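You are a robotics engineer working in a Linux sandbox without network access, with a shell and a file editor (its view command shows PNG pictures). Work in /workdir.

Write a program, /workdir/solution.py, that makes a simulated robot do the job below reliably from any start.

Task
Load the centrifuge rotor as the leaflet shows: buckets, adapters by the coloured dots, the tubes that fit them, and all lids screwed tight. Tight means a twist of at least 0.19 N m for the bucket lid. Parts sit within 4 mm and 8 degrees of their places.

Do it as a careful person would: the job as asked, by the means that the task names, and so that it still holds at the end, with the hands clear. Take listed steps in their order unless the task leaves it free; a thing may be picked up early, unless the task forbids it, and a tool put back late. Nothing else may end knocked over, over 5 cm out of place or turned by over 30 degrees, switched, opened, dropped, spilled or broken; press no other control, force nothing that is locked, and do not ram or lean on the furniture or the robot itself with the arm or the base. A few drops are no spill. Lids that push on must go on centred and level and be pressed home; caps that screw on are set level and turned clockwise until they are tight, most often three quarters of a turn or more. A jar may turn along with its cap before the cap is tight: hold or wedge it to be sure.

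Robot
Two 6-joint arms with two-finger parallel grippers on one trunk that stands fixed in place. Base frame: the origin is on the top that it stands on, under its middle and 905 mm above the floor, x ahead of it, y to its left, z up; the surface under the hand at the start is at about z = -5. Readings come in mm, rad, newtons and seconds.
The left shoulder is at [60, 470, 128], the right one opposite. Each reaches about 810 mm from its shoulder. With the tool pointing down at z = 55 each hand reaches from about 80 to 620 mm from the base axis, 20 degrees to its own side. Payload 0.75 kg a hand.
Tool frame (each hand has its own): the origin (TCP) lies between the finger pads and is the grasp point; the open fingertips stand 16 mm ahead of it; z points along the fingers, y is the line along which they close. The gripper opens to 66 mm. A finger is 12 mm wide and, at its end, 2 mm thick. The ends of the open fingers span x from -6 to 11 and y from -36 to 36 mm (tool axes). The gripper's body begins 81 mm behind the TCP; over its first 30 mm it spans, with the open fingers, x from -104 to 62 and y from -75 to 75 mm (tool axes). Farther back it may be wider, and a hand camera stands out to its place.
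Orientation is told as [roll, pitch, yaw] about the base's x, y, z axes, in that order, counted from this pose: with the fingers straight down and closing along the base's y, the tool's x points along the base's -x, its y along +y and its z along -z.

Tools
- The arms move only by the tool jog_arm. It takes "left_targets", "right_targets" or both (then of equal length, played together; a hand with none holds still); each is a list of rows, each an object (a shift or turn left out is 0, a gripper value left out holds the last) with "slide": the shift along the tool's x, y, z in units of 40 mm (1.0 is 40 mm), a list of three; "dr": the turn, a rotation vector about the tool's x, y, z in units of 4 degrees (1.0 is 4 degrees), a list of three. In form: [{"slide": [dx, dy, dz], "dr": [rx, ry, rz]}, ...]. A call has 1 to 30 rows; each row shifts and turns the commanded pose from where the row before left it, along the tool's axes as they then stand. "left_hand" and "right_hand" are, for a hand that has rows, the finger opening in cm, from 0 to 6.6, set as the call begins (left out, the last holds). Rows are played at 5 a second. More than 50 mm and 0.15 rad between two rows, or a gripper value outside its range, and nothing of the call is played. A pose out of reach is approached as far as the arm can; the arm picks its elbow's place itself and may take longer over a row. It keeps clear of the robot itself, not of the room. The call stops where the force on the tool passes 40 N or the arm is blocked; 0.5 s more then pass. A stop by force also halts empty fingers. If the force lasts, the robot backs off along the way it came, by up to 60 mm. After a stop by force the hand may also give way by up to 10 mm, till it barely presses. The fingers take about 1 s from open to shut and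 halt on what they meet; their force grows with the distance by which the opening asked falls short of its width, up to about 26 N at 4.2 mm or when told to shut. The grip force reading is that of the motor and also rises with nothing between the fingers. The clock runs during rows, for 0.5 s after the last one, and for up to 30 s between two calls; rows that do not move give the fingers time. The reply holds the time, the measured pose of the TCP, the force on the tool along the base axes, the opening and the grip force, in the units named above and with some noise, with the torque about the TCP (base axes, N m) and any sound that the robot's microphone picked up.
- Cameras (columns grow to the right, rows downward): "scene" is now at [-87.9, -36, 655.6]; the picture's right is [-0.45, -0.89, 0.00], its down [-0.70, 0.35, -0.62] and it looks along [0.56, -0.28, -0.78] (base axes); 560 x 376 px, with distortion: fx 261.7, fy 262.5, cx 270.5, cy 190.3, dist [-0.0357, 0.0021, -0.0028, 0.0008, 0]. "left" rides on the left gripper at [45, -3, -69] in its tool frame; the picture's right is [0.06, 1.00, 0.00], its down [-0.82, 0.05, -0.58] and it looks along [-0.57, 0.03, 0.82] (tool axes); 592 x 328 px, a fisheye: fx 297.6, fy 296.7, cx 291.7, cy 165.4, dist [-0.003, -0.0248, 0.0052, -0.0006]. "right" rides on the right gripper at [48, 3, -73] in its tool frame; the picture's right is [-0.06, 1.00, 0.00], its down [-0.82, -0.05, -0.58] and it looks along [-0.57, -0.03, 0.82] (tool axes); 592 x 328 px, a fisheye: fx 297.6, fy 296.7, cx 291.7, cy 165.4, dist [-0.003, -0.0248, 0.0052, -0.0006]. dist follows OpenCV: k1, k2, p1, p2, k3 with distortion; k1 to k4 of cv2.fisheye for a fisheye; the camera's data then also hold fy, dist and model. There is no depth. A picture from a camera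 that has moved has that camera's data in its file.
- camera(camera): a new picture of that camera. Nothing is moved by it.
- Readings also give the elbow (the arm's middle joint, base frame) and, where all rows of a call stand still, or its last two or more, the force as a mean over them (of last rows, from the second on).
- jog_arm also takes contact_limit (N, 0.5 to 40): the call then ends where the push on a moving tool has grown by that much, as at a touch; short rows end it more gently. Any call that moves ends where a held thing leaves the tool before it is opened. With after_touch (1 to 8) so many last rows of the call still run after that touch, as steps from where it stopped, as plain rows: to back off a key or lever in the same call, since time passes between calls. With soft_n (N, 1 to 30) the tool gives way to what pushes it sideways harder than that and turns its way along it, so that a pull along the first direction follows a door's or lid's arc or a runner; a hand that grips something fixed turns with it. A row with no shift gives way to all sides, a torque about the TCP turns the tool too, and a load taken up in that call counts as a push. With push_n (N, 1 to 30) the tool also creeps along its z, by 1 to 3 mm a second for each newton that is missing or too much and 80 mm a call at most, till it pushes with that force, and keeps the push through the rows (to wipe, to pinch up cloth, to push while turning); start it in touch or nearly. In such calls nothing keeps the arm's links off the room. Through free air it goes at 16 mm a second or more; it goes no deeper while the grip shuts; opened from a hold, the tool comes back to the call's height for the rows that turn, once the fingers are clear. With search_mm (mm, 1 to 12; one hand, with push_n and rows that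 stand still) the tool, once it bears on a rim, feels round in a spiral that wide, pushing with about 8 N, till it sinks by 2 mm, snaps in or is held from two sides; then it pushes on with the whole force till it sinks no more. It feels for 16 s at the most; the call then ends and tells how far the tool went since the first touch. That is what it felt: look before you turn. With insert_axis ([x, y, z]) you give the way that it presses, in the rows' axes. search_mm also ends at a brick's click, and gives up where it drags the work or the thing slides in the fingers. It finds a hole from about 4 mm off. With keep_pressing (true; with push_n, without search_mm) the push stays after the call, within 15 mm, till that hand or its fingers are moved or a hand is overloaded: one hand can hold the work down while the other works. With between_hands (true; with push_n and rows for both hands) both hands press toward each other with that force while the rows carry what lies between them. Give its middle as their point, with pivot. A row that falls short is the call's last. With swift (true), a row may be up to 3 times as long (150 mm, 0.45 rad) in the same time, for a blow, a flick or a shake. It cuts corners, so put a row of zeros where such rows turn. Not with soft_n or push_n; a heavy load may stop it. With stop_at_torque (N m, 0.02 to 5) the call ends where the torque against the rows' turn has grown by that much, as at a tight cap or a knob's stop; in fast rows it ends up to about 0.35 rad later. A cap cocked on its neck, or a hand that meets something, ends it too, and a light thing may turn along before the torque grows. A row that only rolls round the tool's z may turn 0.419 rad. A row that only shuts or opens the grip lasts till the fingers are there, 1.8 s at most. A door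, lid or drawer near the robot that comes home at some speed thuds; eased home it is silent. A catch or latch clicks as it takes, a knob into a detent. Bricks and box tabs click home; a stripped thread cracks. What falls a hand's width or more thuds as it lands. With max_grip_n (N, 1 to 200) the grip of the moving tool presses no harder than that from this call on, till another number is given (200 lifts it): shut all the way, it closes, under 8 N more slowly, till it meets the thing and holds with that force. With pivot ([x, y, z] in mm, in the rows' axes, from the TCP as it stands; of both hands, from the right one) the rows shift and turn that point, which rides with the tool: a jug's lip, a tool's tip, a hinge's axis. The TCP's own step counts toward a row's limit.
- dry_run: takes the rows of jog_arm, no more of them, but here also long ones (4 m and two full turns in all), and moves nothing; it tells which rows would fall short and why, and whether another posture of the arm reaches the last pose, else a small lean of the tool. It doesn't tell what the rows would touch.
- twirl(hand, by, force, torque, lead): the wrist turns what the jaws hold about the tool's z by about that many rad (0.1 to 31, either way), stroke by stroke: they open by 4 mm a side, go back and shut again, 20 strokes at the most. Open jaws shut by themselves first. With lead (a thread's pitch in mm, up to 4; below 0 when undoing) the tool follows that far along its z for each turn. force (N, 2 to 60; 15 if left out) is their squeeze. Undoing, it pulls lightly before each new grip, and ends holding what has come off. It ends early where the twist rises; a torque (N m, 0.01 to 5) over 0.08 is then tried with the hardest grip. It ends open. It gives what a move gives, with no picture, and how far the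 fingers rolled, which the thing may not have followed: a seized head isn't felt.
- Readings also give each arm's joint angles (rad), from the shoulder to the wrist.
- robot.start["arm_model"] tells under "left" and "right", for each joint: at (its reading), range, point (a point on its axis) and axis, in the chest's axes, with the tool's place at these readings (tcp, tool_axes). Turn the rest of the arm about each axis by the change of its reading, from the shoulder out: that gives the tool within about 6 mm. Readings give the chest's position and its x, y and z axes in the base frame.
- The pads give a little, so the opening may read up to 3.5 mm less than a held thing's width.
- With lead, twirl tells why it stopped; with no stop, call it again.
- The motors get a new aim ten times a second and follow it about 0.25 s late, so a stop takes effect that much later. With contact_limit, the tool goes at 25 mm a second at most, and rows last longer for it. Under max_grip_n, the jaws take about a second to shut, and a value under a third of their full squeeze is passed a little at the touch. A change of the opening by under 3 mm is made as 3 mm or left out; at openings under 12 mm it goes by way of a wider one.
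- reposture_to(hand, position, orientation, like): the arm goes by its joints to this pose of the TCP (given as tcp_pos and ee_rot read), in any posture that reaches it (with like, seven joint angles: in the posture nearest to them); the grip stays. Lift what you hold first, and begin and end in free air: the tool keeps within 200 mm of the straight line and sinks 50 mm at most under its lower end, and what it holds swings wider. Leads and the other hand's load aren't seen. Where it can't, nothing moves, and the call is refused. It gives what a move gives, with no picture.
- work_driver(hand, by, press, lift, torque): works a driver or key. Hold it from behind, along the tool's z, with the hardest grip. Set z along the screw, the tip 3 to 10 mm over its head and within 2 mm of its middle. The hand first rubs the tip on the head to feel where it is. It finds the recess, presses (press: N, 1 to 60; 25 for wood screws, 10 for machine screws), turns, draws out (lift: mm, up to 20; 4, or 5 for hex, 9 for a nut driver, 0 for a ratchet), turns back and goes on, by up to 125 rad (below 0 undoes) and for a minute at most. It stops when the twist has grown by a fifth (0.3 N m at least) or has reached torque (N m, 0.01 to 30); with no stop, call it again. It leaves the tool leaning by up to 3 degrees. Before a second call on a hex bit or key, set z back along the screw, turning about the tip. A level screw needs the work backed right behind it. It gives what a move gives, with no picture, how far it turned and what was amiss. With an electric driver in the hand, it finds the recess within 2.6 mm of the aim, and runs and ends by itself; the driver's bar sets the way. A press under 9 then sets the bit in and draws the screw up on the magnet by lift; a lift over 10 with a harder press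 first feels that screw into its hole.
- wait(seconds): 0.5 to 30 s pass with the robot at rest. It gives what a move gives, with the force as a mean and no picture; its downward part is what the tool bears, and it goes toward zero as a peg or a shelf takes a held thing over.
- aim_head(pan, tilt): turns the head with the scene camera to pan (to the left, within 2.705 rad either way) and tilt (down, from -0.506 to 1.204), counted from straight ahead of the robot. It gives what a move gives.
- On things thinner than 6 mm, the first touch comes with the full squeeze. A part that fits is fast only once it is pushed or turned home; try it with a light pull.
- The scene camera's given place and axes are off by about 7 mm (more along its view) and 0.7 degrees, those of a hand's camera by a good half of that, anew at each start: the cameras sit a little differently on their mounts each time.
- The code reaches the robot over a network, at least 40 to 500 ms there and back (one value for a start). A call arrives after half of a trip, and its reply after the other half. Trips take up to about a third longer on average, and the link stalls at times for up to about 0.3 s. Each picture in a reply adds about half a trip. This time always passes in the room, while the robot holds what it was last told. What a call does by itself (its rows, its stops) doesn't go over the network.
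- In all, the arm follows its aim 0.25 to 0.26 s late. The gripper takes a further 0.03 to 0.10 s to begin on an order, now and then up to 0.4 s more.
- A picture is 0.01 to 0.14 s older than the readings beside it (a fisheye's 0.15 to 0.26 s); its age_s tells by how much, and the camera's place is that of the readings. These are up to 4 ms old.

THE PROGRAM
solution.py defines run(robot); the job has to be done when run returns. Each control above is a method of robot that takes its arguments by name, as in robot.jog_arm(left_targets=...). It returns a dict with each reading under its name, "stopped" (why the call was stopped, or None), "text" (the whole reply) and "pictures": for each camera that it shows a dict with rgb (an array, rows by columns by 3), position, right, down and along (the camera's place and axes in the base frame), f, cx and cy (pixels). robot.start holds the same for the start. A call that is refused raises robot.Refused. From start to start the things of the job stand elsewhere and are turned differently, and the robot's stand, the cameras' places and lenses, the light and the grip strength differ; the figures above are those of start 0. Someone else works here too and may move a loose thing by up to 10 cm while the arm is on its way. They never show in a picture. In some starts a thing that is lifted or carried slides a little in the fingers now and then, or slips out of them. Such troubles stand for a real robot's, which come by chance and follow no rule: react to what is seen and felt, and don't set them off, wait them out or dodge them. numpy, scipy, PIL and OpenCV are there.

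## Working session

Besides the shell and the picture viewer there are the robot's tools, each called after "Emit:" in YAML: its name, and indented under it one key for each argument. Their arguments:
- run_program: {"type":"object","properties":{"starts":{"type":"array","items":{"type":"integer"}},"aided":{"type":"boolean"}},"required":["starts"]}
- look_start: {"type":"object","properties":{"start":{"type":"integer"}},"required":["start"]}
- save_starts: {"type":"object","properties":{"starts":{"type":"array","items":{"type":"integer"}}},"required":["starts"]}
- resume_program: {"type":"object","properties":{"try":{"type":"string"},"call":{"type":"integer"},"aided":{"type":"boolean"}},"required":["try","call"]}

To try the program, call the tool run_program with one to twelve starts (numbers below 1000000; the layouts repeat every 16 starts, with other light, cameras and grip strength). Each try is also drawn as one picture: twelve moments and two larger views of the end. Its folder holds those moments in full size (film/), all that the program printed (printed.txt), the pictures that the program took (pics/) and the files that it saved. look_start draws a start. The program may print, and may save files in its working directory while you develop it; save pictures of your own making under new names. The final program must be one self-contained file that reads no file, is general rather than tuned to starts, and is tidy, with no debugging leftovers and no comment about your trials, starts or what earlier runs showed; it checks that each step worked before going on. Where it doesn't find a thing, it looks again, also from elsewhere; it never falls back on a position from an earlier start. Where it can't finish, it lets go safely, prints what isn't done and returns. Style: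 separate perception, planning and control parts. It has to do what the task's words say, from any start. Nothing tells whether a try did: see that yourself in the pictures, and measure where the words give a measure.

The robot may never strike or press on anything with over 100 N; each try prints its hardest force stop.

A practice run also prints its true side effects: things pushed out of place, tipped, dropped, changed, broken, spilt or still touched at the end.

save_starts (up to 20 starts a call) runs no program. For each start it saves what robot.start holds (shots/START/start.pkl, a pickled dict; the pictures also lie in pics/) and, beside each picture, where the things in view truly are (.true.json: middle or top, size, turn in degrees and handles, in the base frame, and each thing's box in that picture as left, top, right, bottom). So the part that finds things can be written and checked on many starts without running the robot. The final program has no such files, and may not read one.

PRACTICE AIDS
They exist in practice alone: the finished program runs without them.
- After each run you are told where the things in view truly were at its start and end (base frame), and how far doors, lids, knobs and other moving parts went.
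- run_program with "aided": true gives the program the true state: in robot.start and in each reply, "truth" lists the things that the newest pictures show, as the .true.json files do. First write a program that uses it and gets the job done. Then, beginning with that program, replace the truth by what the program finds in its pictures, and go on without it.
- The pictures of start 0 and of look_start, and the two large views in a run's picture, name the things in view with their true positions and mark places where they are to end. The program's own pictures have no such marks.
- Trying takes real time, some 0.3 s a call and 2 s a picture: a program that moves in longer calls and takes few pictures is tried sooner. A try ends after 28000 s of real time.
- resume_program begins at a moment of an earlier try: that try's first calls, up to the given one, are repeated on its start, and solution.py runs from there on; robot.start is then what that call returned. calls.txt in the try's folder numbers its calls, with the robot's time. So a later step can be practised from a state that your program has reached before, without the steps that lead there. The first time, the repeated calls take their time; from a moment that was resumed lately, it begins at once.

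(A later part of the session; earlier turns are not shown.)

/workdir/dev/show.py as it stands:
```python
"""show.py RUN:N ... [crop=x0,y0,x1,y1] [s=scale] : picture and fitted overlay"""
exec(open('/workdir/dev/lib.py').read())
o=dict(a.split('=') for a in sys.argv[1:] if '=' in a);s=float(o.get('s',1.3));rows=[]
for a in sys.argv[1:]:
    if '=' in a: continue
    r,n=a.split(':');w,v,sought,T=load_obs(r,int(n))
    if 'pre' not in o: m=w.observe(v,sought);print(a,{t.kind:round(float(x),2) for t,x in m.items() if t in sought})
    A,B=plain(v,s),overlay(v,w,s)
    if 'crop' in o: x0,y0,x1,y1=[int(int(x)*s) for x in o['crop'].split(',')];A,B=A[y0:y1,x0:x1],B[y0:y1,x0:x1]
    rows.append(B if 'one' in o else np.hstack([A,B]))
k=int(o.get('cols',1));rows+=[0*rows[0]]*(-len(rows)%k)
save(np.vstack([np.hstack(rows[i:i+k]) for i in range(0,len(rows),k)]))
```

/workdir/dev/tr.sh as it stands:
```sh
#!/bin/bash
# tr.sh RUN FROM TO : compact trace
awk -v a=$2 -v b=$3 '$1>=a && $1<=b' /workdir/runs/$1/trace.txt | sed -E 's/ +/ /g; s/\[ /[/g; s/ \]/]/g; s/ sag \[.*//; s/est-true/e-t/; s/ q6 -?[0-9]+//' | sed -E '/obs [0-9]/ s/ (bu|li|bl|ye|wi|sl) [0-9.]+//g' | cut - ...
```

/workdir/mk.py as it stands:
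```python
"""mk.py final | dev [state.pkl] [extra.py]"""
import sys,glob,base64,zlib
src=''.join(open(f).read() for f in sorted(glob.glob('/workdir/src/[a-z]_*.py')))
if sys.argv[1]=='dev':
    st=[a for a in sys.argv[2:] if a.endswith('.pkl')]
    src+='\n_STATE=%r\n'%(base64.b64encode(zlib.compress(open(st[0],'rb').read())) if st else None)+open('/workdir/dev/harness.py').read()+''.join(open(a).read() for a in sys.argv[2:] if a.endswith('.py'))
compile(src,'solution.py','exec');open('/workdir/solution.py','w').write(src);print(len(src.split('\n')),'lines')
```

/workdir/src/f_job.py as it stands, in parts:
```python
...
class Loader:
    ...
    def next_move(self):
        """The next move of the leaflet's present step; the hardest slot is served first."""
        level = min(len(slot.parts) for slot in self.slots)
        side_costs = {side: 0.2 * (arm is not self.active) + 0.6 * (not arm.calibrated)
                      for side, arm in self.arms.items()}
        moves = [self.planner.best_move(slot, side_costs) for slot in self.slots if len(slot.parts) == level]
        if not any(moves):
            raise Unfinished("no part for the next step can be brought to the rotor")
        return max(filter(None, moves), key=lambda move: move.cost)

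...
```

View /tmp/o.png

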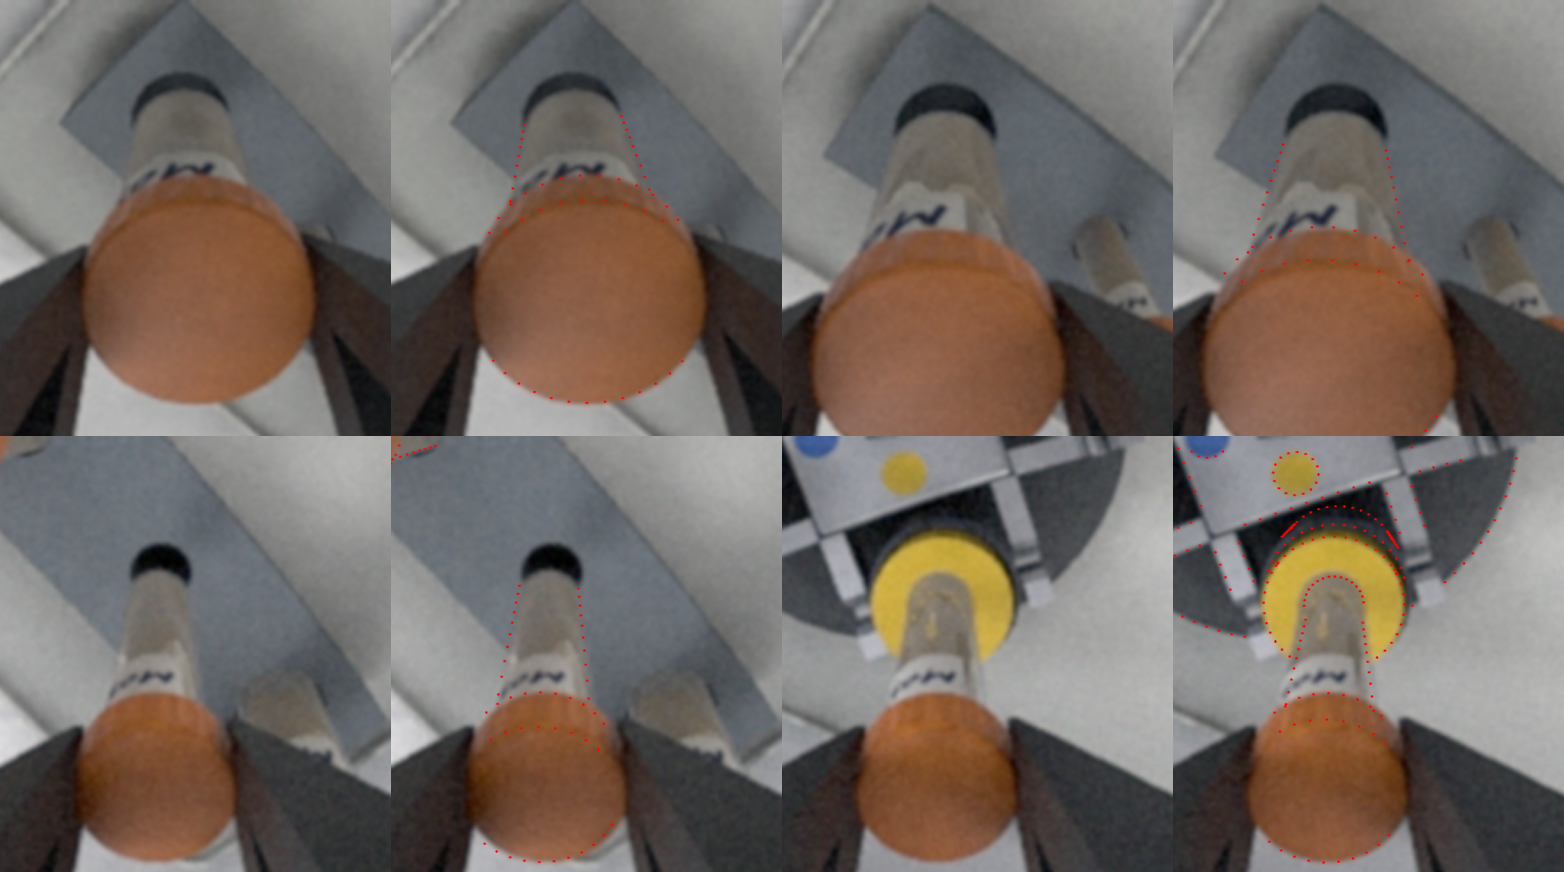

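```bash
cd /workdir && dev/tr.sh 013_start5 28 80 | cut -c1-170; grep -B4 "SETBACK the bucket is not seen" runs/013_start[03]/trace.txt | grep obs | cut -c1-120
```

```text
 28 go r 11 [241.5 -77.6 143.8] err [-4.1 0.3 2.7] [0.1 0.1 -0.1] F [2.8 11.3 0.8] Tz -0.16 w 65.9
 29 obs 11 ro 0.82
 29 > advance t=73 wall 61
 29 > take right bucket tilt 25 cost 0.56 slot 2
 30 go r 11 [297.9 101.5 124.4] err [-1.4 -1.8 -3.5] [-0.5 0.1 0.3] F [-6.9 -19.6 -3.7] Tz 0.03 w 65.9
 31 obs 12 bu* 0.88
 31 bucket moved [-0.1 -0.8 0.1] [0. -0. 1.3] at [315.7 121.5 0.1] e-t [-1.3 3.5 3.1] tilt 0.0/0 yaw 1
 31 obs 13
 32 go r 4 [308. 114.7 107.] err [0.7 3.1 5.3] [0.8 -0.1 0.4] F [-0.5 1.9 4.1] Tz -0.04 w 65.9
 33 obs 14 bu* 0.98
 33 bucket moved [0. -0.1 0.1] [-0. -0. 0.9] at [315.7 121.4 0.2] e-t [-1.3 3.4 3.2] tilt 0.0/0 yaw 2
 33 obs 15
 34 go r 6 [314.3 120.7 77.1] err [-0.1 0.8 -1.1] [0.3 -0.2 -0.] F [-8.3 -20.3 -2.1] Tz 0.05 w 65.9
 36 go r 4 [314.3 119.6 102.9] err [-0.5 -0.9 0.7] [-0.4 0.2 0.1] F [0.7 1.2 -7.9] Tz 0.01 w 51.4 foot 25.9 e-t [-0.9 3.3 2.9] tilt 0.4/1 yaw 2
 37 obs 16 bu* 0.81
 37 bucket moved [0.3 1.5 -0.] [0.5 -0.3 -2.] at [315.2 121.5 25.9] e-t [-0.9 4.4 2.9] tilt 0.2/1 yaw 0
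 37 > insert
 38 go r 10 [272.7 -3.5 164.8] err [-2.9 0.8 -2.6] [-0. 0.1 -0.1] F [4. 17. -0.4] Tz 0.09 w 51.4 foot 87.6 e-t [-0.6 5. 3.6] tilt 0.1/1 yaw -1
 38 > line_up
 39 go r 2 [277.1 -5.1 156.6] err [1.4 -0.9 -1.3] [-0. 0.1 -0.1] F [-0.8 0.7 3.1] Tz -0.11 w 51.4 foot 79.4 e-t [-0.2 4.3 3.4] tilt 0.1/1 yaw -1
 40 obs 17 ro 0.85 bu* 0.73
 40 bucket moved [-0.8 -1.2 1.2] [-0.5 -0.2 1.5] at [277.9 -5.9 80.6] e-t [-1.2 3.4 4.6] tilt 0.5/1 yaw 1
 41 go r 2 [276.8 -3.3 147.1] err [0.2 0.9 -0.2] [-0.1 -0.1 0.2] F [-0.2 1.1 4.] Tz -0.08 w 51.4 foot 71.0 e-t [-1.3 4. 5.] tilt 0.1/1 yaw 1
 42 go r 2 [276.5 -4.4 138.7] err [-0.1 -0.3 -0.7] [-0.2 -0. 0.1] F [0.1 2.5 3.6] Tz -0.13 w 51.4 foot 62.6 e-t [-1.6 3.8 4.6] tilt 0.2/1 yaw 2
 43 go r 2 [276.8 -4.4 129.4] err [0.2 -0.3 0.1] [-0.2 -0. 0.1] F [1.3 1. 3.8] Tz -0.10 w 51.4 foot 53.3 e-t [-1.3 3.8 4.3] tilt 0.2/1 yaw 2
 44 go r 5 [276.7 -5.6 106.6] err [0.1 -1.4 -1.7] [-0.3 -0.2 -0.2] F [0.6 -0.3 2.5] Tz -0.12 w 51.4 foot 30.5 e-t [-1.3 3.6 4.5] tilt 0.4/1 yaw 1
 45 go r 3 [275.8 -3.8 96.] err [-0.8 0.3 -0.3] [0. 0.3 -0.1] F [-1.4 0.9 3.4] Tz -0.01 w 51.4 foot 19.9 e-t [-1.5 3.6 4.9] tilt 0.3/1 yaw 1
 46 go r 2 [276.4 -3.4 89.1] err [-0.3 0.8 2.3] [0.2 0. 0.1] F [-0.9 2. 6.3] Tz -0.16 w 51.4 foot 13.0 e-t [-1.8 4.1 4.] tilt 0.2/1 yaw 2
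 48 go r 5 [260.7 -5.1 128.1] err [-0.1 0.2 4.3] [0.2 -0.1 0.5] F [0.5 0.4 -6.8] Tz 0.13 w 65.9
 48 > inspect_slot
 49 obs 18 ro 0.85 bu* 0.78
 49 bucket moved [1.5 -1. 0.2] [-1. -1.3 0.] at [278.8 -3.8 12.4] e-t [-1.1 3.8 3.4] tilt 1.5/0 yaw 2
 49 slot bucket [-1.7 -1. 12.1] e-t [-1.1 3.8 3.4] tilt 1.5/0 yaw 2
 49 > advance t=109 wall 101
 49 > take right bucket tilt 35 cost 1.21 slot 3
 50 go r 14 [390.8 97.2 125.5] err [0.5 -0.5 2.8] [-0.3 -0.1 0.1] F [-10.2 -17.7 -2.7] Tz -0.07 w 65.9
 51 obs 19 bu* 0.85
 51 bucket moved [-0.3 -0.7 0.1] [0. -0. 0.] at [405.6 128.3 0.2] e-t [-1.4 3.3 3.2] tilt 0.0/0 yaw -0
 51 obs 20
 51 > advance t=115 wall 107
 51 > take right bucket tilt 35 cost 1.33 slot 0
 52 go r 3 [389.4 95.7 127.2] err [-0.6 -1.3 4.4] [0.1 0. -0.1] F [12.6 21.7 1.4] Tz 0.02 w 65.9
 53 obs 21 bu* 0.68
 53 bucket moved [-0.1 0. 0.] [0. -0. -0.] at [405.5 128.3 0.3] e-t [-1.5 3.3 3.3] tilt 0.0/0 yaw 45
 53 obs 22
 54 go r 5 [396.4 113.9 99.4] err [-0.8 2.1 0.3] [0.5 -0.3 0.2] F [-8.9 -16. -0.8] Tz 0.02 w 65.9
 55 obs 23 bu* 0.72
 55 bucket moved [0. 0. 0.] [0. -0. -6.7] at [405.6 128.3 0.3] e-t [-1.5 3.3 3.3] tilt 0.0/0 yaw 38
 55 obs 24
 56 go r 6 [403.7 125.9 76.7] err [0.2 0.5 -1.2] [-0.3 0.3 0.1] F [-11.2 -21.9 -1.1] Tz 0.02 w 65.9
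 58 go r 4 [403. 126.7 98.8] err [-1.1 -0.6 -2.9] [-0.5 0.5 0.6] F [0.4 1.6 -7.4] Tz -0.01 w 51.0 foot 22.4 e-t [-0.9 3.4 3.4] tilt 0.6/1 yaw 37
 59 obs 25 bu* 0.48
 59 bucket moved [2.5 1.7 -0.2] [0.6 -1.6 -0.3] at [406.2 128.8 22.2] e-t [0.4 4.7 3.2] tilt 1.2/1 yaw 37
 59 > insert
 60 go r 15 [375.9 -92.4 165.1] err [-1.9 -1.6 -2.] [0.1 0.3 -0.3] F [9. 15.9 -1.6] Tz 0.15 w 51.0 foot 88.3 e-t [-0.2 2.4 3.3] tilt 0.3/1 yaw 37
 60 > line_up
 61 go r 2 [377. -90.2 156.6] err [-0.8 0.6 -1.] [0. 0.4 -0.] F [0.5 1.6 4.1] Tz -0.15 w 51.0 foot 79.8 e-t [-0.2 2.5 2.8] tilt 0.4/1 yaw 37
 62 obs 26 bu* 0.54
 62 bucket moved [-1.7 1.8 0.6] [0.9 0.6 -2.2] at [376.9 -89.7 80.5] e-t [-1.5 3.7 3.4] tilt 1.3/1 yaw 35
 63 go r 2 [379.8 -92.9 147.7] err [1.2 -1.2 -0.1] [-0. -0.2 -0.2] F [6.6 15.1 0.2] Tz -0.19 w 51.0 foot 71.2 e-t [-1.8 3.6 4.2] tilt 0.2/0 yaw 35
 64 go r 3 [379.3 -91.5 167.7] err [0.7 0.2 0.9] [0.1 0. -0.1] F [3.7 6.7 -4.] Tz -0.17 w 51.0 foot 91.3 e-t [-1.5 4.1 4.3] tilt 0.1/0 yaw 35
 65 go r 3 [379.1 -91.6 156.8] err [0.5 0.1 -0.5] [-0.1 -0.2 0.3] F [0.9 0.4 2.5] Tz 0.00 w 51.0 foot 80.3 e-t [-1.5 3.9 4.3] tilt 0.2/0 yaw 35
 66 obs 27 bu* 0.54
 66 bucket moved [-0.6 0.1 0.] [-0. 0. -1.1] at [380.1 -92. 80.3] e-t [-2.1 4. 4.3] tilt 0.2/0 yaw 33
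 67 go r 2 [380.2 -92. 150.7] err [1.2 -0. 3.1] [0.2 -0.1 -0.3] F [2.1 3.2 3.5] Tz -0.14 w 51.0 foot 74.5 e-t [-2.8 3.9 3.5] tilt 0.2/0 yaw 34
 68 go r 3 [378.6 -93.3 164.6] err [-0.4 -1.3 -2.] [0. 0.2 0.1] F [1.9 1.9 -8.4] Tz 0.13 w 51.0 foot 88.4 e-t [-2.6 4.5 4.4] tilt 0.2/0 yaw 34
 69 go r 2 [377.3 -92.4 156.2] err [-1.7 -0.4 -0.9] [-0. 0. 0.2] F [-0.5 -0.9 2.3] Tz -0.12 w 51.0 foot 79.9 e-t [-1.8 3.5 3.9] tilt 0.0/0 yaw 33
 70 obs 28 bu* 0.57
 70 bucket moved [0.3 0.1 0.] [-0. 0. -0.1] at [378.5 -92.5 80.] e-t [-1.5 3.5 4.] tilt 0.1/0 yaw 33
 71 go r 2 [378.6 -92.5 144.7] err [-0.3 -0.5 -2.9] [-0.7 0.3 -0.] F [-5.4 -11.3 -2.2] Tz 0.17 w 51.0 foot 68.5 e-t [-1.6 3.9 4.5] tilt 0.7/1 yaw 33
 72 go r 2 [379. -90.1 142.3] err [0.1 1.9 2.7] [0.5 -0.1 -0.1] F [2.5 4. 2.3] Tz -0.17 w 51.0 foot 66.1 e-t [-2. 4.1 4.1] tilt 0.5/0 yaw 34
 73 go r 4 [378.8 -89.8 169.5] err [-0.1 2.2 2.9] [0.5 -0.1 0.] F [0.9 -0.6 -8.1] Tz 0.19 w 51.0 foot 93.2 e-t [-2.2 4.4 4.2] tilt 0.5/1 yaw 34
 73 > line_up
 74 go r 3 [378.6 -90.6 156.4] err [-0.3 1.4 -0.7] [0.2 -0. -0.1] F [0.1 1.6 2.7] Tz -0.17 w 51.0 foot 80.2 e-t [-2.4 4.4 4.2] tilt 0.2/0 yaw 34
 75 obs 29 bu* 0.57
 75 bucket moved [0.1 0.2 -0.1] [0.2 -0.1 -1.4] at [379.7 -90.3 80.] e-t [-2.4 4.5 4.] tilt 0.3/0 yaw 33
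 76 go r 2 [379.9 -91.9 147.6] err [1.1 0.1 -0.] [-0.1 -0.2 0.3] F [7.1 16.3 -1.7] Tz -0.10 w 51.0 foot 71.3 e-t [-2. 3.9 3.3] tilt 0.2/0 yaw 33
 77 go r 3 [379.6 -90.9 165.8] err [0.8 1.1 -0.8] [0. 0.2 0.1] F [0.2 0.9 -8.1] Tz 0.18 w 51.0 foot 89.5 e-t [-2.5 4. 3.5] tilt 0.2/1 yaw 32
 78 go r 2 [379.2 -92.4 157.3] err [0.4 -0.4 0.1] [0.1 -0.3 -0.2] F [5.9 11.2 -0.9] Tz -0.16 w 51.0 foot 81.0 e-t [-2.6 3.5 4.] tilt 0.3/0 yaw 32
 79 obs 30 bu* 0.61
 79 bucket moved [-0.2 -0.1 0.2] [-0.1 0. -0.6] at [380.5 -92.5 81.2] e-t [-2.7 3.5 4.2] tilt 0.3/0 yaw 31
 80 go r 2 [378.2 -91.4 144.6] err [-0.7 0.6 -2.9] [-0.3 0.1 0.3] F [1. 2.3 2.9] Tz -0.14 w 51.0 foot 68.4 e-t [-1.9 4.3 4.4] tilt 0.3/0 yaw 32
runs/013_start0/trace.txt-  55        obs 19 ro 0.93 bu* 0.49 bu 1.00 bu 0.82 bu 0.71 li 0.77 li 0.77 sag [-0.2  0.1 -0.
runs/013_start3/trace.txt- 124        obs 42 ro 0.93 bu 0.90 bu* 0.39 li 0.54 li 0.89 li 0.73 li 0.83 sag [ 0.1 -0.1 -0.
```

```bash
cd /workdir && python3 dev/show.py 013_start5:19 013_start5:17 013_start0:19 013_start3:42 013_start0:17 013_start5:25 crop=150,0,440,230 s=1.35 cols=2
```

```text
013_start5:19 {'bucket': 0.85}
013_start5:17 {'bucket': 0.73}
013_start0:19 {'bucket': 0.49}
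013_start3:42 {'bucket': 0.39}
013_start0:17 {'bucket': 0.42}
013_start5:25 {'bucket': 0.48}
```

View /tmp/o.png

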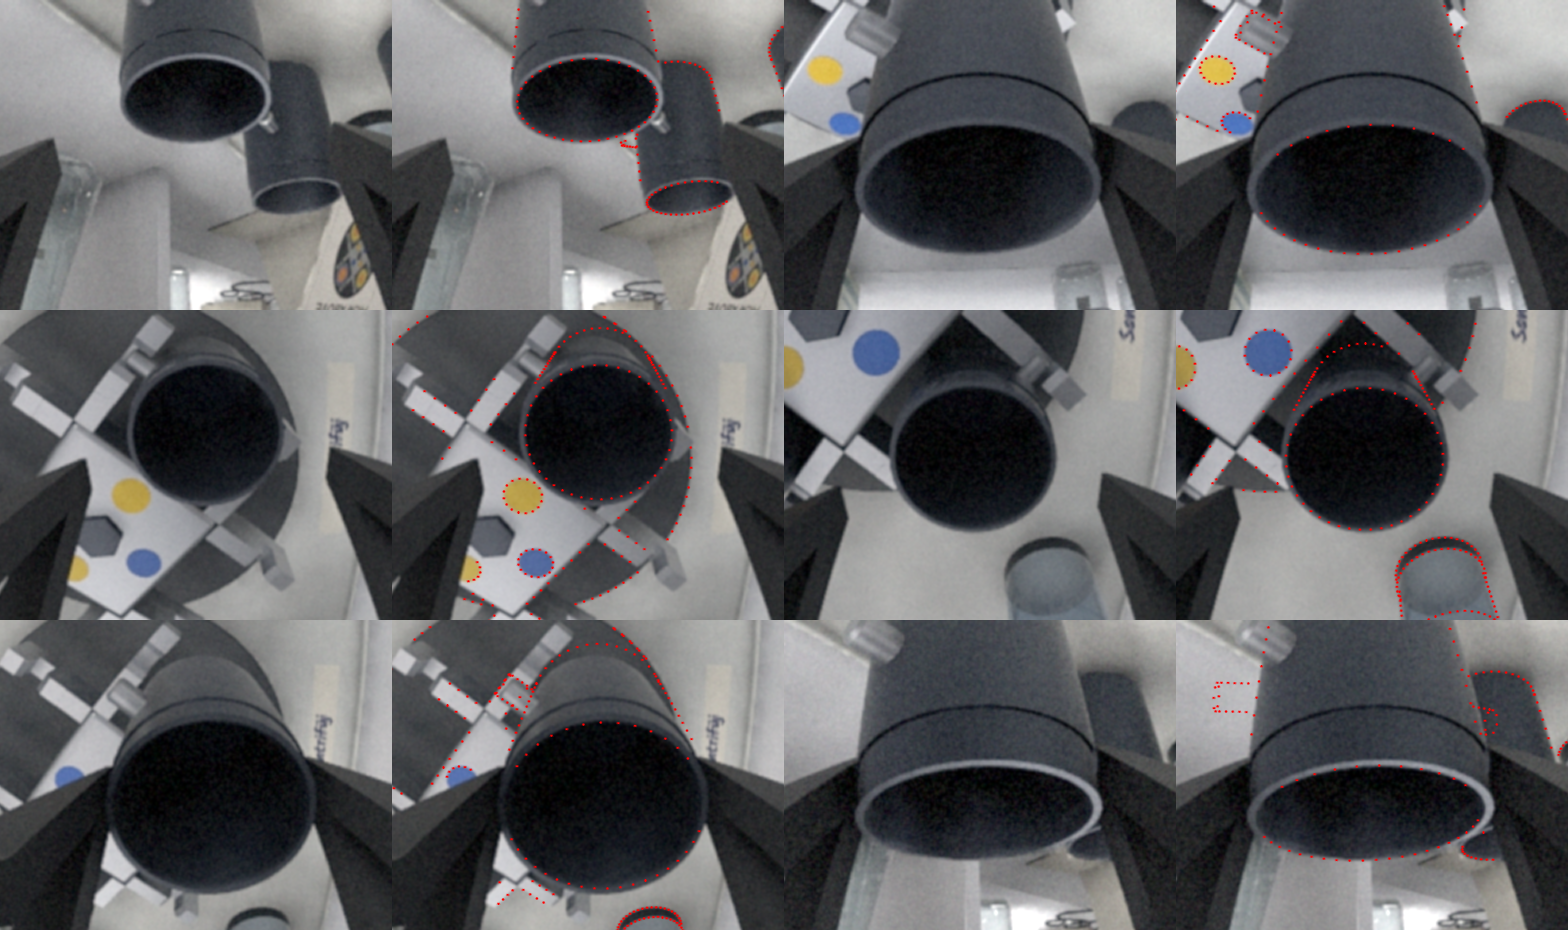

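```bash
cd /workdir && dev/tr.sh 013_start6 72 82 | cut -c1-150; cat > dev/mockall.sh <<'EOF'
#!/bin/bash
cd /workdir; export OMP_NUM_THREADS=1 OPENBLAS_NUM_THREADS=1
echo ${@:-0 1 2 3 4 5 6 7 8 10 11 12 13 14 15} | tr ' ' '\n' | xargs -P2 -I{} sh -c 'python3 dev/mock.py {} 2>&1 | grep -v "STOPPED torque" > /tmp/m{}.txt; (tail -6 /tmp/m{}.txt | grep -v "^calls"; grep "> take" /tmp/mock{}/trace.txt | sed -E "s/.*take (.)[a-z]+ (..)[a-z ]+ tilt (-?[0-9]+) cost [0-9.]+ slot (.).*/\1:\2\3>\4/" | tr "\n" " "; echo) > /tmp/mm{}.txt; cat /tmp/mm{}.txt'
EOF
chmod +x dev/mockall.sh; sed -i 's/0.2 \* (arm is not self.active) + 0.6 \* (not arm.calibrated)/0.12 * (arm is not self.active) + 0.2 * (not arm.calibrated)/' src/f_job.py; python3 mk.py dev; dev/mockall.sh
```

```text
 72 go l 6 [252.8 2.3 131.8] err [-0.8 0.2 3.1] [0. -0.1 0.3] F [0.4 -1. -6.6] Tz 0.02 w 66.0
 72 > inspect_slot
 73 obs 26 ro 0.97 bu* 0.71
 73 bucket moved [3. 1.5 0.1] [2. -2.6 0.] at [254.6 4.4 12.3] e-t [0.9 0.1 4.2] tilt 3.2/0 yaw 0
 73 slot bucket [-4.1 0. 12.1] e-t [0.9 0.1 4.2] tilt 3.2/0 yaw 0
 73 > advance t=126 wall 124
 73 > take left bucket tilt 0 cost 0.02 slot 1
 74 go l 15 [420.6 197.5 139.2] err [1.2 0.6 6.] [-0.6 -1.1 0.2] F [14.8 -11. 1.9] Tz 0.01 w 66.0
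 75 obs 27 ro 0.95 bu* 0.81
 75 bucket moved [-0.1 0.1 0.] [-0. 0. 1.] at [418.6 198.6 0.2] e-t [0.5 -2.3 4.2] tilt 0.1/0 yaw -10
 75 obs 28 ro 0.95
 76 go l 6 [418.2 197.8 102.2] err [-1.4 0.7 -1.9] [-0.1 0.2 -0.1] F [2.2 -1. 4.8] Tz -0.03 w 66.0
 77 obs 29 ro 0.98 bu* 0.94
 77 bucket moved [0.2 0.2 -0.] [0. 0. -1.1] at [418.7 198.8 0.2] e-t [0.7 -2.2 4.2] tilt 0.1/0 yaw -3
 77 obs 30 ro 0.98
 78 go l 5 [419.8 198.3 79.3] err [-0.1 1.1 1.1] [0.4 -0. -0.] F [1. -0.3 5.1] Tz 0.07 w 66.0
 80 go l 4 [421. 196.8 100.8] err [1.5 -0.8 -3.6] [0.2 0.2 0.] F [0.6 -0.9 -9.6] Tz -0.01 w 51.3 foot 21.6 e-t [0.1 -1.8 4.6] tilt 0.2/0 yaw -3
 81 obs 31 ro 0.95 bu* 0.78
 81 bucket moved [0.1 0. 1.8] [-0.1 -0.1 1.2] at [420.2 198.4 23.4] e-t [0.2 -1.7 6.4] tilt 0.1/0 yaw -1
 81 > insert
 81 SETBACK there is no free way for the left arm
 81 > recover
 81 SETBACK holding
1588 lines
start 0 robot s 882 cpu 19 in rotor 16 turns [9.26, 9.23, 9.25, 9.23]
r:bu0>2 r:bu0>0 r:bu0>3 r:bu10>1 r:bl0>0 r:bl0>2 r:ye0>3 r:ye0>1 r:wi0>0 r:wi0>2 r:sl0>3 r:sl0>1 r:li0>3 r:li0>0 r:li15>[ r:li0>1 l:li0>[ r:li0>2 
start 1 robot s 915 cpu 22 in rotor 16 turns [9.27, 9.26, 9.22, 9.23]
r:bu0>2 r:bu10>1 r:bu0>0 r:bu25>3 r:bl0>2 r:bl0>0 r:ye0>1 r:ye0>3 r:wi0>2 r:wi0>0 r:sl0>1 r:sl0>3 r:li0>0 r:li0>3 l:li0>[ r:li0>2 l:li0>[ r:li0>1 
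start 3 robot s 798 cpu 12 in rotor 16 turns [9.22, 9.23, 9.22, 9.26]
r:bu0>2 r:bu0>0 r:bu0>3 r:bu0>1 r:ye0>3 r:bl0>0 r:bl0>2 r:ye0>1 r:wi0>0 r:wi0>2 r:sl0>3 r:sl0>1 r:li0>2 r:li0>0 r:li0>3 r:li5>1 
start 2 robot s 880 cpu 19 in rotor 16 turns [9.23, 9.25, 9.23, 9.23]
r:bu0>2 r:bu0>0 r:bu5>1 r:bu20>3 r:ye0>3 r:bl0>0 r:bl0>2 r:ye0>1 r:sl0>3 r:sl0>1 r:wi0>0 r:wi0>2 r:li0>1 r:li0>2 r:li15>[ r:li0>3 l:li0>[ r:li0>0 
start 4 robot s 808 cpu 15 in rotor 16 turns [9.26, 9.27, 9.22, 9.23]
r:bu0>2 r:bu0>0 r:bu0>3 r:bu10>1 r:ye0>1 r:ye0>3 r:bl0>0 r:bl0>2 r:wi0>0 r:wi0>2 r:sl0>1 r:sl0>3 r:li0>0 r:li0>3 r:li5>2 r:li15>[ r:li0>1 
313 SETBACK the right arm does not reach that far
313 SETBACK the right arm does not reach that far
Not done: the right arm does not reach that far
start 5 robot s 527 cpu 13 in rotor 13 turns [1.8, 0.0, 0.0, 0.0]
r:bu25>3 l:bu25>2 l:bu10>0 l:bu0>1 r:bl15>0 r:bl0>2 r:ye0>1 r:ye0>3 r:wi20>0 r:sl10>1 r:sl5>3 r:wi0>2 r:li15>0 
312 SETBACK the left arm does not reach that far
312 SETBACK the left arm does not reach that far
Not done: the left arm does not reach that far
start 6 robot s 524 cpu 7 in rotor 13 turns [0.0, 1.7, 0.0, 0.0]
l:bu5>3 l:bu0>2 l:bu0>1 l:bu0>0 l:ye25>1 l:bl15>0 r:ye10>3 r:bl0>2 r:wi35>0 r:sl30>1 r:sl20>3 r:wi10>2 l:li10>3 
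313 SETBACK the right arm does not reach that far
313 SETBACK the right arm does not reach that far
Not done: the right arm does not reach that far
start 8 robot s 528 cpu 10 in rotor 13 turns [1.8, 0.0, 0.0, 0.0]
r:bu20>2 r:bu35>3 l:bu15>0 l:bu0>1 r:bl10>0 r:ye0>1 r:ye0>3 r:bl0>2 r:wi15>0 r:sl5>1 r:wi0>2 r:sl0>3 r:li10>0 
start 7 robot s 866 cpu 16 in rotor 16 turns [9.27, 9.27, 9.23, 9.22]
r:bu0>2 r:bu0>0 r:bu0>3 r:bu10>1 r:bl0>0 r:bl0>2 r:ye0>1 r:ye0>3 r:wi0>0 r:wi0>2 r:sl0>1 r:sl0>3 r:li0>3 r:li0>0 r:li10>2 l:li0>[ r:li0>1 
112 SETBACK there is no free way for the right arm
113 SETBACK there is no free way for the right arm
113 SETBACK the right arm does not reach that far
Not done: the right arm does not reach that far
start 10 robot s 194 cpu 4 in rotor 4 turns [0.0, 0.0, 0.0, 0.0]
l:bu5>3 l:bu0>2 l:bu0>1 l:bu0>0 
417 SETBACK the left camera does not see the things where they should be
427 SETBACK the left camera does not see the things where they should be
437 SETBACK the left camera does not see the things where they should be
Not done: the left camera does not see the things where they should be
start 11 robot s 858 cpu 17 in rotor 15 turns [9.26, 9.23, 9.24, 0.0]
r:bu0>2 r:bu0>0 r:bu0>3 r:bu10>1 r:bl0>0 r:bl0>2 r:ye0>3 r:ye0>1 r:wi0>0 r:wi0>2 r:sl0>3 r:sl0>1 r:li0>3 r:li0>0 r:li10>1 
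2 SETBACK there is no free way for the left arm
Not done: there is no free way for the left arm
start 13 robot s 0 cpu 0 in rotor 0 turns [0.0, 0.0, 0.0, 0.0]

start 12 robot s 858 cpu 17 in rotor 16 turns [9.27, 9.27, 9.26, 9.23]
r:bu0>2 r:bu0>0 r:bu0>3 r:bu15>1 r:bl0>2 r:ye0>1 r:ye0>3 r:bl0>0 r:wi0>2 r:wi0>0 r:sl0>1 r:sl0>3 r:li0>2 r:li0>1 r:li10>0 l:li0>[ r:li0>3 
start 14 robot s 887 cpu 19 in rotor 16 turns [9.27, 9.26, 9.23, 9.23]
r:bu0>2 r:bu0>1 r:bu0>3 r:bu15>0 r:ye0>1 r:bl0>2 r:bl0>0 r:ye0>3 r:wi0>2 r:wi0>0 r:sl0>1 r:sl0>3 r:li0>3 r:li0>0 r:li15>[ r:li0>2 l:li0>[ r:li0>1 
start 15 robot s 872 cpu 19 in rotor 16 turns [9.27, 9.23, 9.23, 9.26]
r:bu0>2 r:bu0>0 r:bu0>3 r:bu15>1 r:ye0>3 r:bl0>2 r:bl0>0 r:ye0>1 r:sl0>3 r:sl0>1 r:wi0>2 r:wi0>0 r:li0>1 r:li0>2 r:li15>[ r:li0>3 l:li0>[ r:li0>0 
```

```bash
cd /workdir && wc -l src/*.py && cat src/a_geometry.py src/b_parts.py
```

```text
  141 src/a_geometry.py
  141 src/b_parts.py
  465 src/c_perception.py
  281 src/d_planning.py
  157 src/e_control.py
  326 src/f_job.py
 1511 total
"""Load a swing-out centrifuge rotor: buckets, adapters, tubes, then the lids, screwed tight.

Lengths are in mm and angles in rad; a pose is a 4x4 matrix. The world frame is the robot's
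base frame with z = 0 on the tray. A part's own frame has its origin in the middle of its foot.
"""
from dataclasses import dataclass

import cv2
import numpy as np
from scipy.linalg import block_diag
from scipy.spatial.transform import Rotation

# ======================================================================================
# Geometry
# ======================================================================================

UP = np.array([0.0, 0.0, 1.0])
DOWN = np.diag([-1.0, 1.0, -1.0])


def norm(vector):
    return np.linalg.norm(vector, axis=-1)


def unit(vector):
    vector = np.asarray(vector, float)
    return vector / (norm(vector)[..., None] + 1e-12)


def wrap(angle):
    return (angle + np.pi) % (2 * np.pi) - np.pi


def bearing(vector):
    return np.arctan2(vector[1], vector[0])


def rot_x(angle):
    c, s = np.cos(angle), np.sin(angle)
    return np.array([[1, 0, 0], [0, c, -s], [0, s, c]])


def rot_y(angle):
    c, s = np.cos(angle), np.sin(angle)
    return np.array([[c, 0, s], [0, 1, 0], [-s, 0, c]])


def rot_z(angle):
    c, s = np.cos(angle), np.sin(angle)
    return np.array([[c, -s, 0], [s, c, 0], [0, 0, 1]])


def make_pose(rotation=np.eye(3), position=(0, 0, 0)):
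    pose = np.eye(4)
    pose[:3, :3], pose[:3, 3] = rotation, position
    return pose


def shift(x=0.0, y=0.0, z=0.0):
    return make_pose(position=(x, y, z))


def spin(angle):
    return make_pose(rot_z(angle))


def inverse(pose):
    return make_pose(pose[:3, :3].T, -pose[:3, :3].T @ pose[:3, 3])


def apply(pose, points):
    return np.asarray(points, float) @ pose[:3, :3].T + pose[:3, 3]


def nudged(pose, step):
    """The pose shifted by step[:3] and turned about its own origin by step[3:]."""
    turn = cv2.Rodrigues(np.asarray(step[3:], float))[0]
    return make_pose(turn @ pose[:3, :3], pose[:3, 3] + step[:3])


def offset(pose, reference):
    """The step that nudges the reference onto the pose."""
    turn = Rotation.from_matrix(pose[:3, :3] @ reference[:3, :3].T).as_rotvec()
    return np.r_[pose[:3, 3] - reference[:3, 3], turn]


def step_map(rotation, lever):
    """Maps a small step to what it is at the end of the lever, then turns it by the rotation."""
    matrix = np.eye(6)
    matrix[:3, 3:] = np.cross(lever, np.eye(3))
    return np.kron(np.eye(2), rotation) @ matrix


def slant(pose, reference=np.eye(4)):
    """The angle between the z axes of two poses."""
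    return np.arccos(np.clip(pose[:3, 2] @ reference[:3, 2], -1, 1))


def grid(*axes):
    return np.stack(np.meshgrid(*axes), -1).reshape(-1, len(axes))


# ======================================================================================
# The robot's arms
# ======================================================================================

UPPER_ARM = np.array([59.55, 0.0, 300.0])
FOREARM = 300.0
HAND_LENGTH = 199.7
FLANGE = np.array([[0.0, 0, 1], [0, 1, 0], [-1, 0, 0]])
JOINT_MIN = np.array([-3.0, -1.3, 0.42, -2.6, 0.2, -2.98])
JOINT_MAX = np.array([3.0, 1.19, 2.9, 2.6, 2.16, 2.98])
SHOULDERS = {"left": np.array([60.0, 470, 128]), "right": np.array([60.0, -470, 128])}
FULL_OPENING = 66.0
FINGER_OUTLINE = np.array([[-34, 9, -70], [-2, 0, 16], [9, 0, 16], [9, 2, 16], [16, 18, -20],
                           [20, 22, -22], [21, 40, -22], [23, 48, -32], [30, 60, -70]])


def forward(joints):
    """The tool's pose as seen from the shoulder."""
    upper = rot_z(joints[0]) @ rot_y(joints[1])
    fore = upper @ rot_y(joints[2] - np.pi / 2)
    tool = fore @ rot_x(joints[3]) @ rot_y(joints[4]) @ rot_x(joints[5]) @ FLANGE
    return make_pose(tool, upper @ UPPER_ARM + fore[:, 0] * FOREARM + tool[:, 2] * HAND_LENGTH)


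def backward(tool):
    """The joint angles for a tool pose; the elbow comes out straight if it is too far."""
    wrist = tool[:3, 3] - tool[:3, 2] * HAND_LENGTH
    upper, kink = norm(UPPER_ARM), np.arctan2(UPPER_ARM[0], UPPER_ARM[2])
    cosine = (wrist @ wrist - upper ** 2 - FOREARM ** 2) / (2 * upper * FOREARM)
    bend = np.arccos(np.clip(cosine, -1, 1))
    waist = bearing(wrist)
    shoulder = (np.arctan2(norm(wrist[:2]), wrist[2]) - kink
                - np.arctan2(FOREARM * np.sin(bend), upper + FOREARM * np.cos(bend)))
    fore = rot_z(waist) @ rot_y(shoulder + bend + kink - np.pi / 2)
    hand = fore.T @ tool[:3, :3] @ FLANGE.T
    return np.array([waist, shoulder, bend + kink, np.arctan2(hand[1, 0], -hand[2, 0]),
                     np.arccos(np.clip(hand[0, 0], -1, 1)), np.arctan2(hand[0, 1], hand[0, 2])])


# ======================================================================================
# The parts
# ======================================================================================

ANY, DARKER, LIGHTER = 0, -1, 1


@dataclass(frozen=True)
class Shape:
    """A round part. An edge's cue tells how the picture changes on crossing it inward."""
    colour: str
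    barrels: tuple      # (bottom, top, radius); the first has the colour and is gripped
    rings: tuple        # round edges: (height, radius, cue)
    walls: tuple        # side outlines: (bottom, top, radius, cue)

    @property
    def height(self):
        return self.barrels[0][1]

    @property
    def radius(self):
        return self.barrels[0][2]


def adapter_shape(colour, bore):
    return Shape(colour, ((3, 90, 21.5),),
                 ((90, 21.5, ANY), (90, bore, DARKER), (2.6, 21.3, ANY)), ((4, 88, 21.5, ANY),))


def tube_shape(cap, body):
    return Shape("orange", ((104, 114.5, cap), (2, 104, body)),
                 ((114.5, cap, ANY), (104, cap, ANY)), ((15, 100, body, ANY),))


SHAPES = {
    "rotor": Shape("dark", ((2, 10.2, 99.7),), ((10.2, 99.7, ANY), (1.7, 99.7, DARKER)), ()),
    "bucket": Shape("dark", ((67, 78, 24.5), (3.1, 67, 25.6)),
                    ((78, 23.2, DARKER), (3.1, 25.6, ANY)), ((5, 64, 25.6, DARKER),)),
    "blue adapter": adapter_shape("blue", 15.4),
    "yellow adapter": adapter_shape("yellow", 9.1),
    "wide tube": tube_shape(16.8, 13.8),
    "slim tube": tube_shape(10.8, 7.8),
    "lid": Shape("pale", ((11.4, 61.2, 27.2), (0, 11.4, 28.6)),
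                 ((61.2, 27.2, ANY), (0, 28.6, DARKER), (11.4, 28.6, LIGHTER)),
                 ((14, 60, 27.2, ANY),)),
}
WANTED = {"rotor": 1, "blue adapter": 2, "yellow adapter": 2, "wide tube": 2, "slim tube": 2,
          "bucket": 4, "lid": 4}

PIN_HEIGHT, PIN_RADIUS, PIN_END = 45.7, 3.5, 35.6
HUB_HALF, HUB_TOP = 35.4, 67.3
DOT_PLACE, DOT_RADIUS = 24.0, 7.85
FORK_INNER, FORK_OUTER, FORK_END = 27.4, 36.6, 85.0
SLOT_PLACE = 68.0
RACK_FLOOR, RACK_TOP = 4.0, 40.0


def ring_edges(height, radius, cue, count, centre=(0, 0)):
    """Edge samples are rows of point, tangent, inward direction and cue."""
    angle = np.arange(count) * 2 * np.pi / count
    c, s, zero = np.cos(angle), np.sin(angle), np.zeros(count)
    return np.stack([centre[0] + radius * c, centre[1] + radius * s, zero + height,
                     -s, c, zero, -c, -s, zero, zero + cue], 1)


def line_edges(start, end, inward, cue, count):
    rest = np.r_[unit(np.subtract(end, start)), inward, cue]
    return np.hstack([np.linspace(start, end, count), np.tile(rest, (count, 1))])


def wall_edges(bottom, top, radius, cue, eye, count):
    spread = np.arccos(min(radius / (norm(eye[:2]) + 1e-9), 1))
    sides = [rot_z(bearing(eye) + sign * spread)[:, 0] for sign in (1, -1)]
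    return np.vstack([line_edges(side * radius + UP * bottom, side * radius + UP * top,
                                 -side, cue, count) for side in sides])


def moved_edges(pose, edges):
    turn = pose[:3, :3].T
    return np.hstack([apply(pose, edges[:, :3]), edges[:, 3:6] @ turn, edges[:, 6:9] @ turn,
                      edges[:, 9:]])


def pin_edges(eye):
    edges = []
    for sign in (1, -1):
        pin = make_pose(rot_x(sign * np.pi / 2), UP * PIN_HEIGHT)
        sides = wall_edges(28, PIN_END - 1, PIN_RADIUS, ANY, apply(inverse(pin), eye), 5)
        edges.append(moved_edges(pin, np.vstack([sides, ring_edges(PIN_END, PIN_RADIUS, ANY, 8)])))
    return np.vstack(edges)


def hub_edges():
    quarter = [ring_edges(HUB_TOP + 0.3, DOT_RADIUS, ANY, 16, (DOT_PLACE, 0)),
               line_edges((HUB_HALF, -23, HUB_TOP), (HUB_HALF, 23, HUB_TOP), (-1, 0, 0), LIGHTER, 9)]
    for y, inward in ((FORK_INNER, 1), (FORK_OUTER, -1), (-FORK_INNER, -1), (-FORK_OUTER, 1)):
        quarter.append(line_edges((41, y, HUB_TOP), (56, y, HUB_TOP), (0, inward, 0), LIGHTER, 4))
    return np.vstack([moved_edges(spin(k * np.pi / 2), np.vstack(quarter)) for k in range(4)])


HUB_EDGES = hub_edges()
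HUB_BOXES = [(30, HUB_TOP, -HUB_HALF, HUB_HALF, -HUB_HALF, HUB_HALF)] + [
    (42, HUB_TOP, *box) for band in ((FORK_INNER, FORK_OUTER), (-FORK_OUTER, -FORK_INNER))
    for box in ((-FORK_END, FORK_END, *band), (*band, -FORK_END, FORK_END))]


def edges_of(kind, eye):
    """All edge samples of a part as seen from the eye, both in the part's frame."""
    shape = SHAPES[kind]
    edges = [ring_edges(*ring, int(24 + 0.8 * ring[1])) for ring in shape.rings]
    edges += [wall_edges(*wall, eye, 12) for wall in shape.walls]
    if kind == "bucket":
        edges.append(pin_edges(eye))
    if kind == "rotor":
        edges.append(HUB_EDGES)
    return np.vstack(edges)


def hidden_by(kind, points, eye, margin):
    """Which of the points the part, swollen by the margin, hides from the eye."""
    ray = eye - points + 1e-9

    def slab(axis, low, high):
        ends = (np.array([[low - margin], [high + margin]]) - points[:, axis]) / ray[:, axis]
        return ends.min(0), ends.max(0)

    def disc(radius):
        a, b = (ray[:, :2] ** 2).sum(1), (ray[:, :2] * points[:, :2]).sum(1)
        c = (points[:, :2] ** 2).sum(1) - (radius + margin) ** 2
        root = np.sqrt(np.maximum(b * b - a * c, 0))
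        return (-b - root) / a, (-b + root) / a

    solids = [(slab(2, bottom, top), disc(radius)) for bottom, top, radius in SHAPES[kind].barrels]
    if kind == "rotor":
        solids += [(slab(2, *box[:2]), slab(0, *box[2:4]), slab(1, *box[4:])) for box in HUB_BOXES]
    hidden = np.zeros(len(points), bool)
    for spans in map(np.array, solids):
        hidden |= np.maximum(spans[:, 0].max(0), 0) < np.minimum(spans[:, 1].min(0), 1)
    return hidden
```

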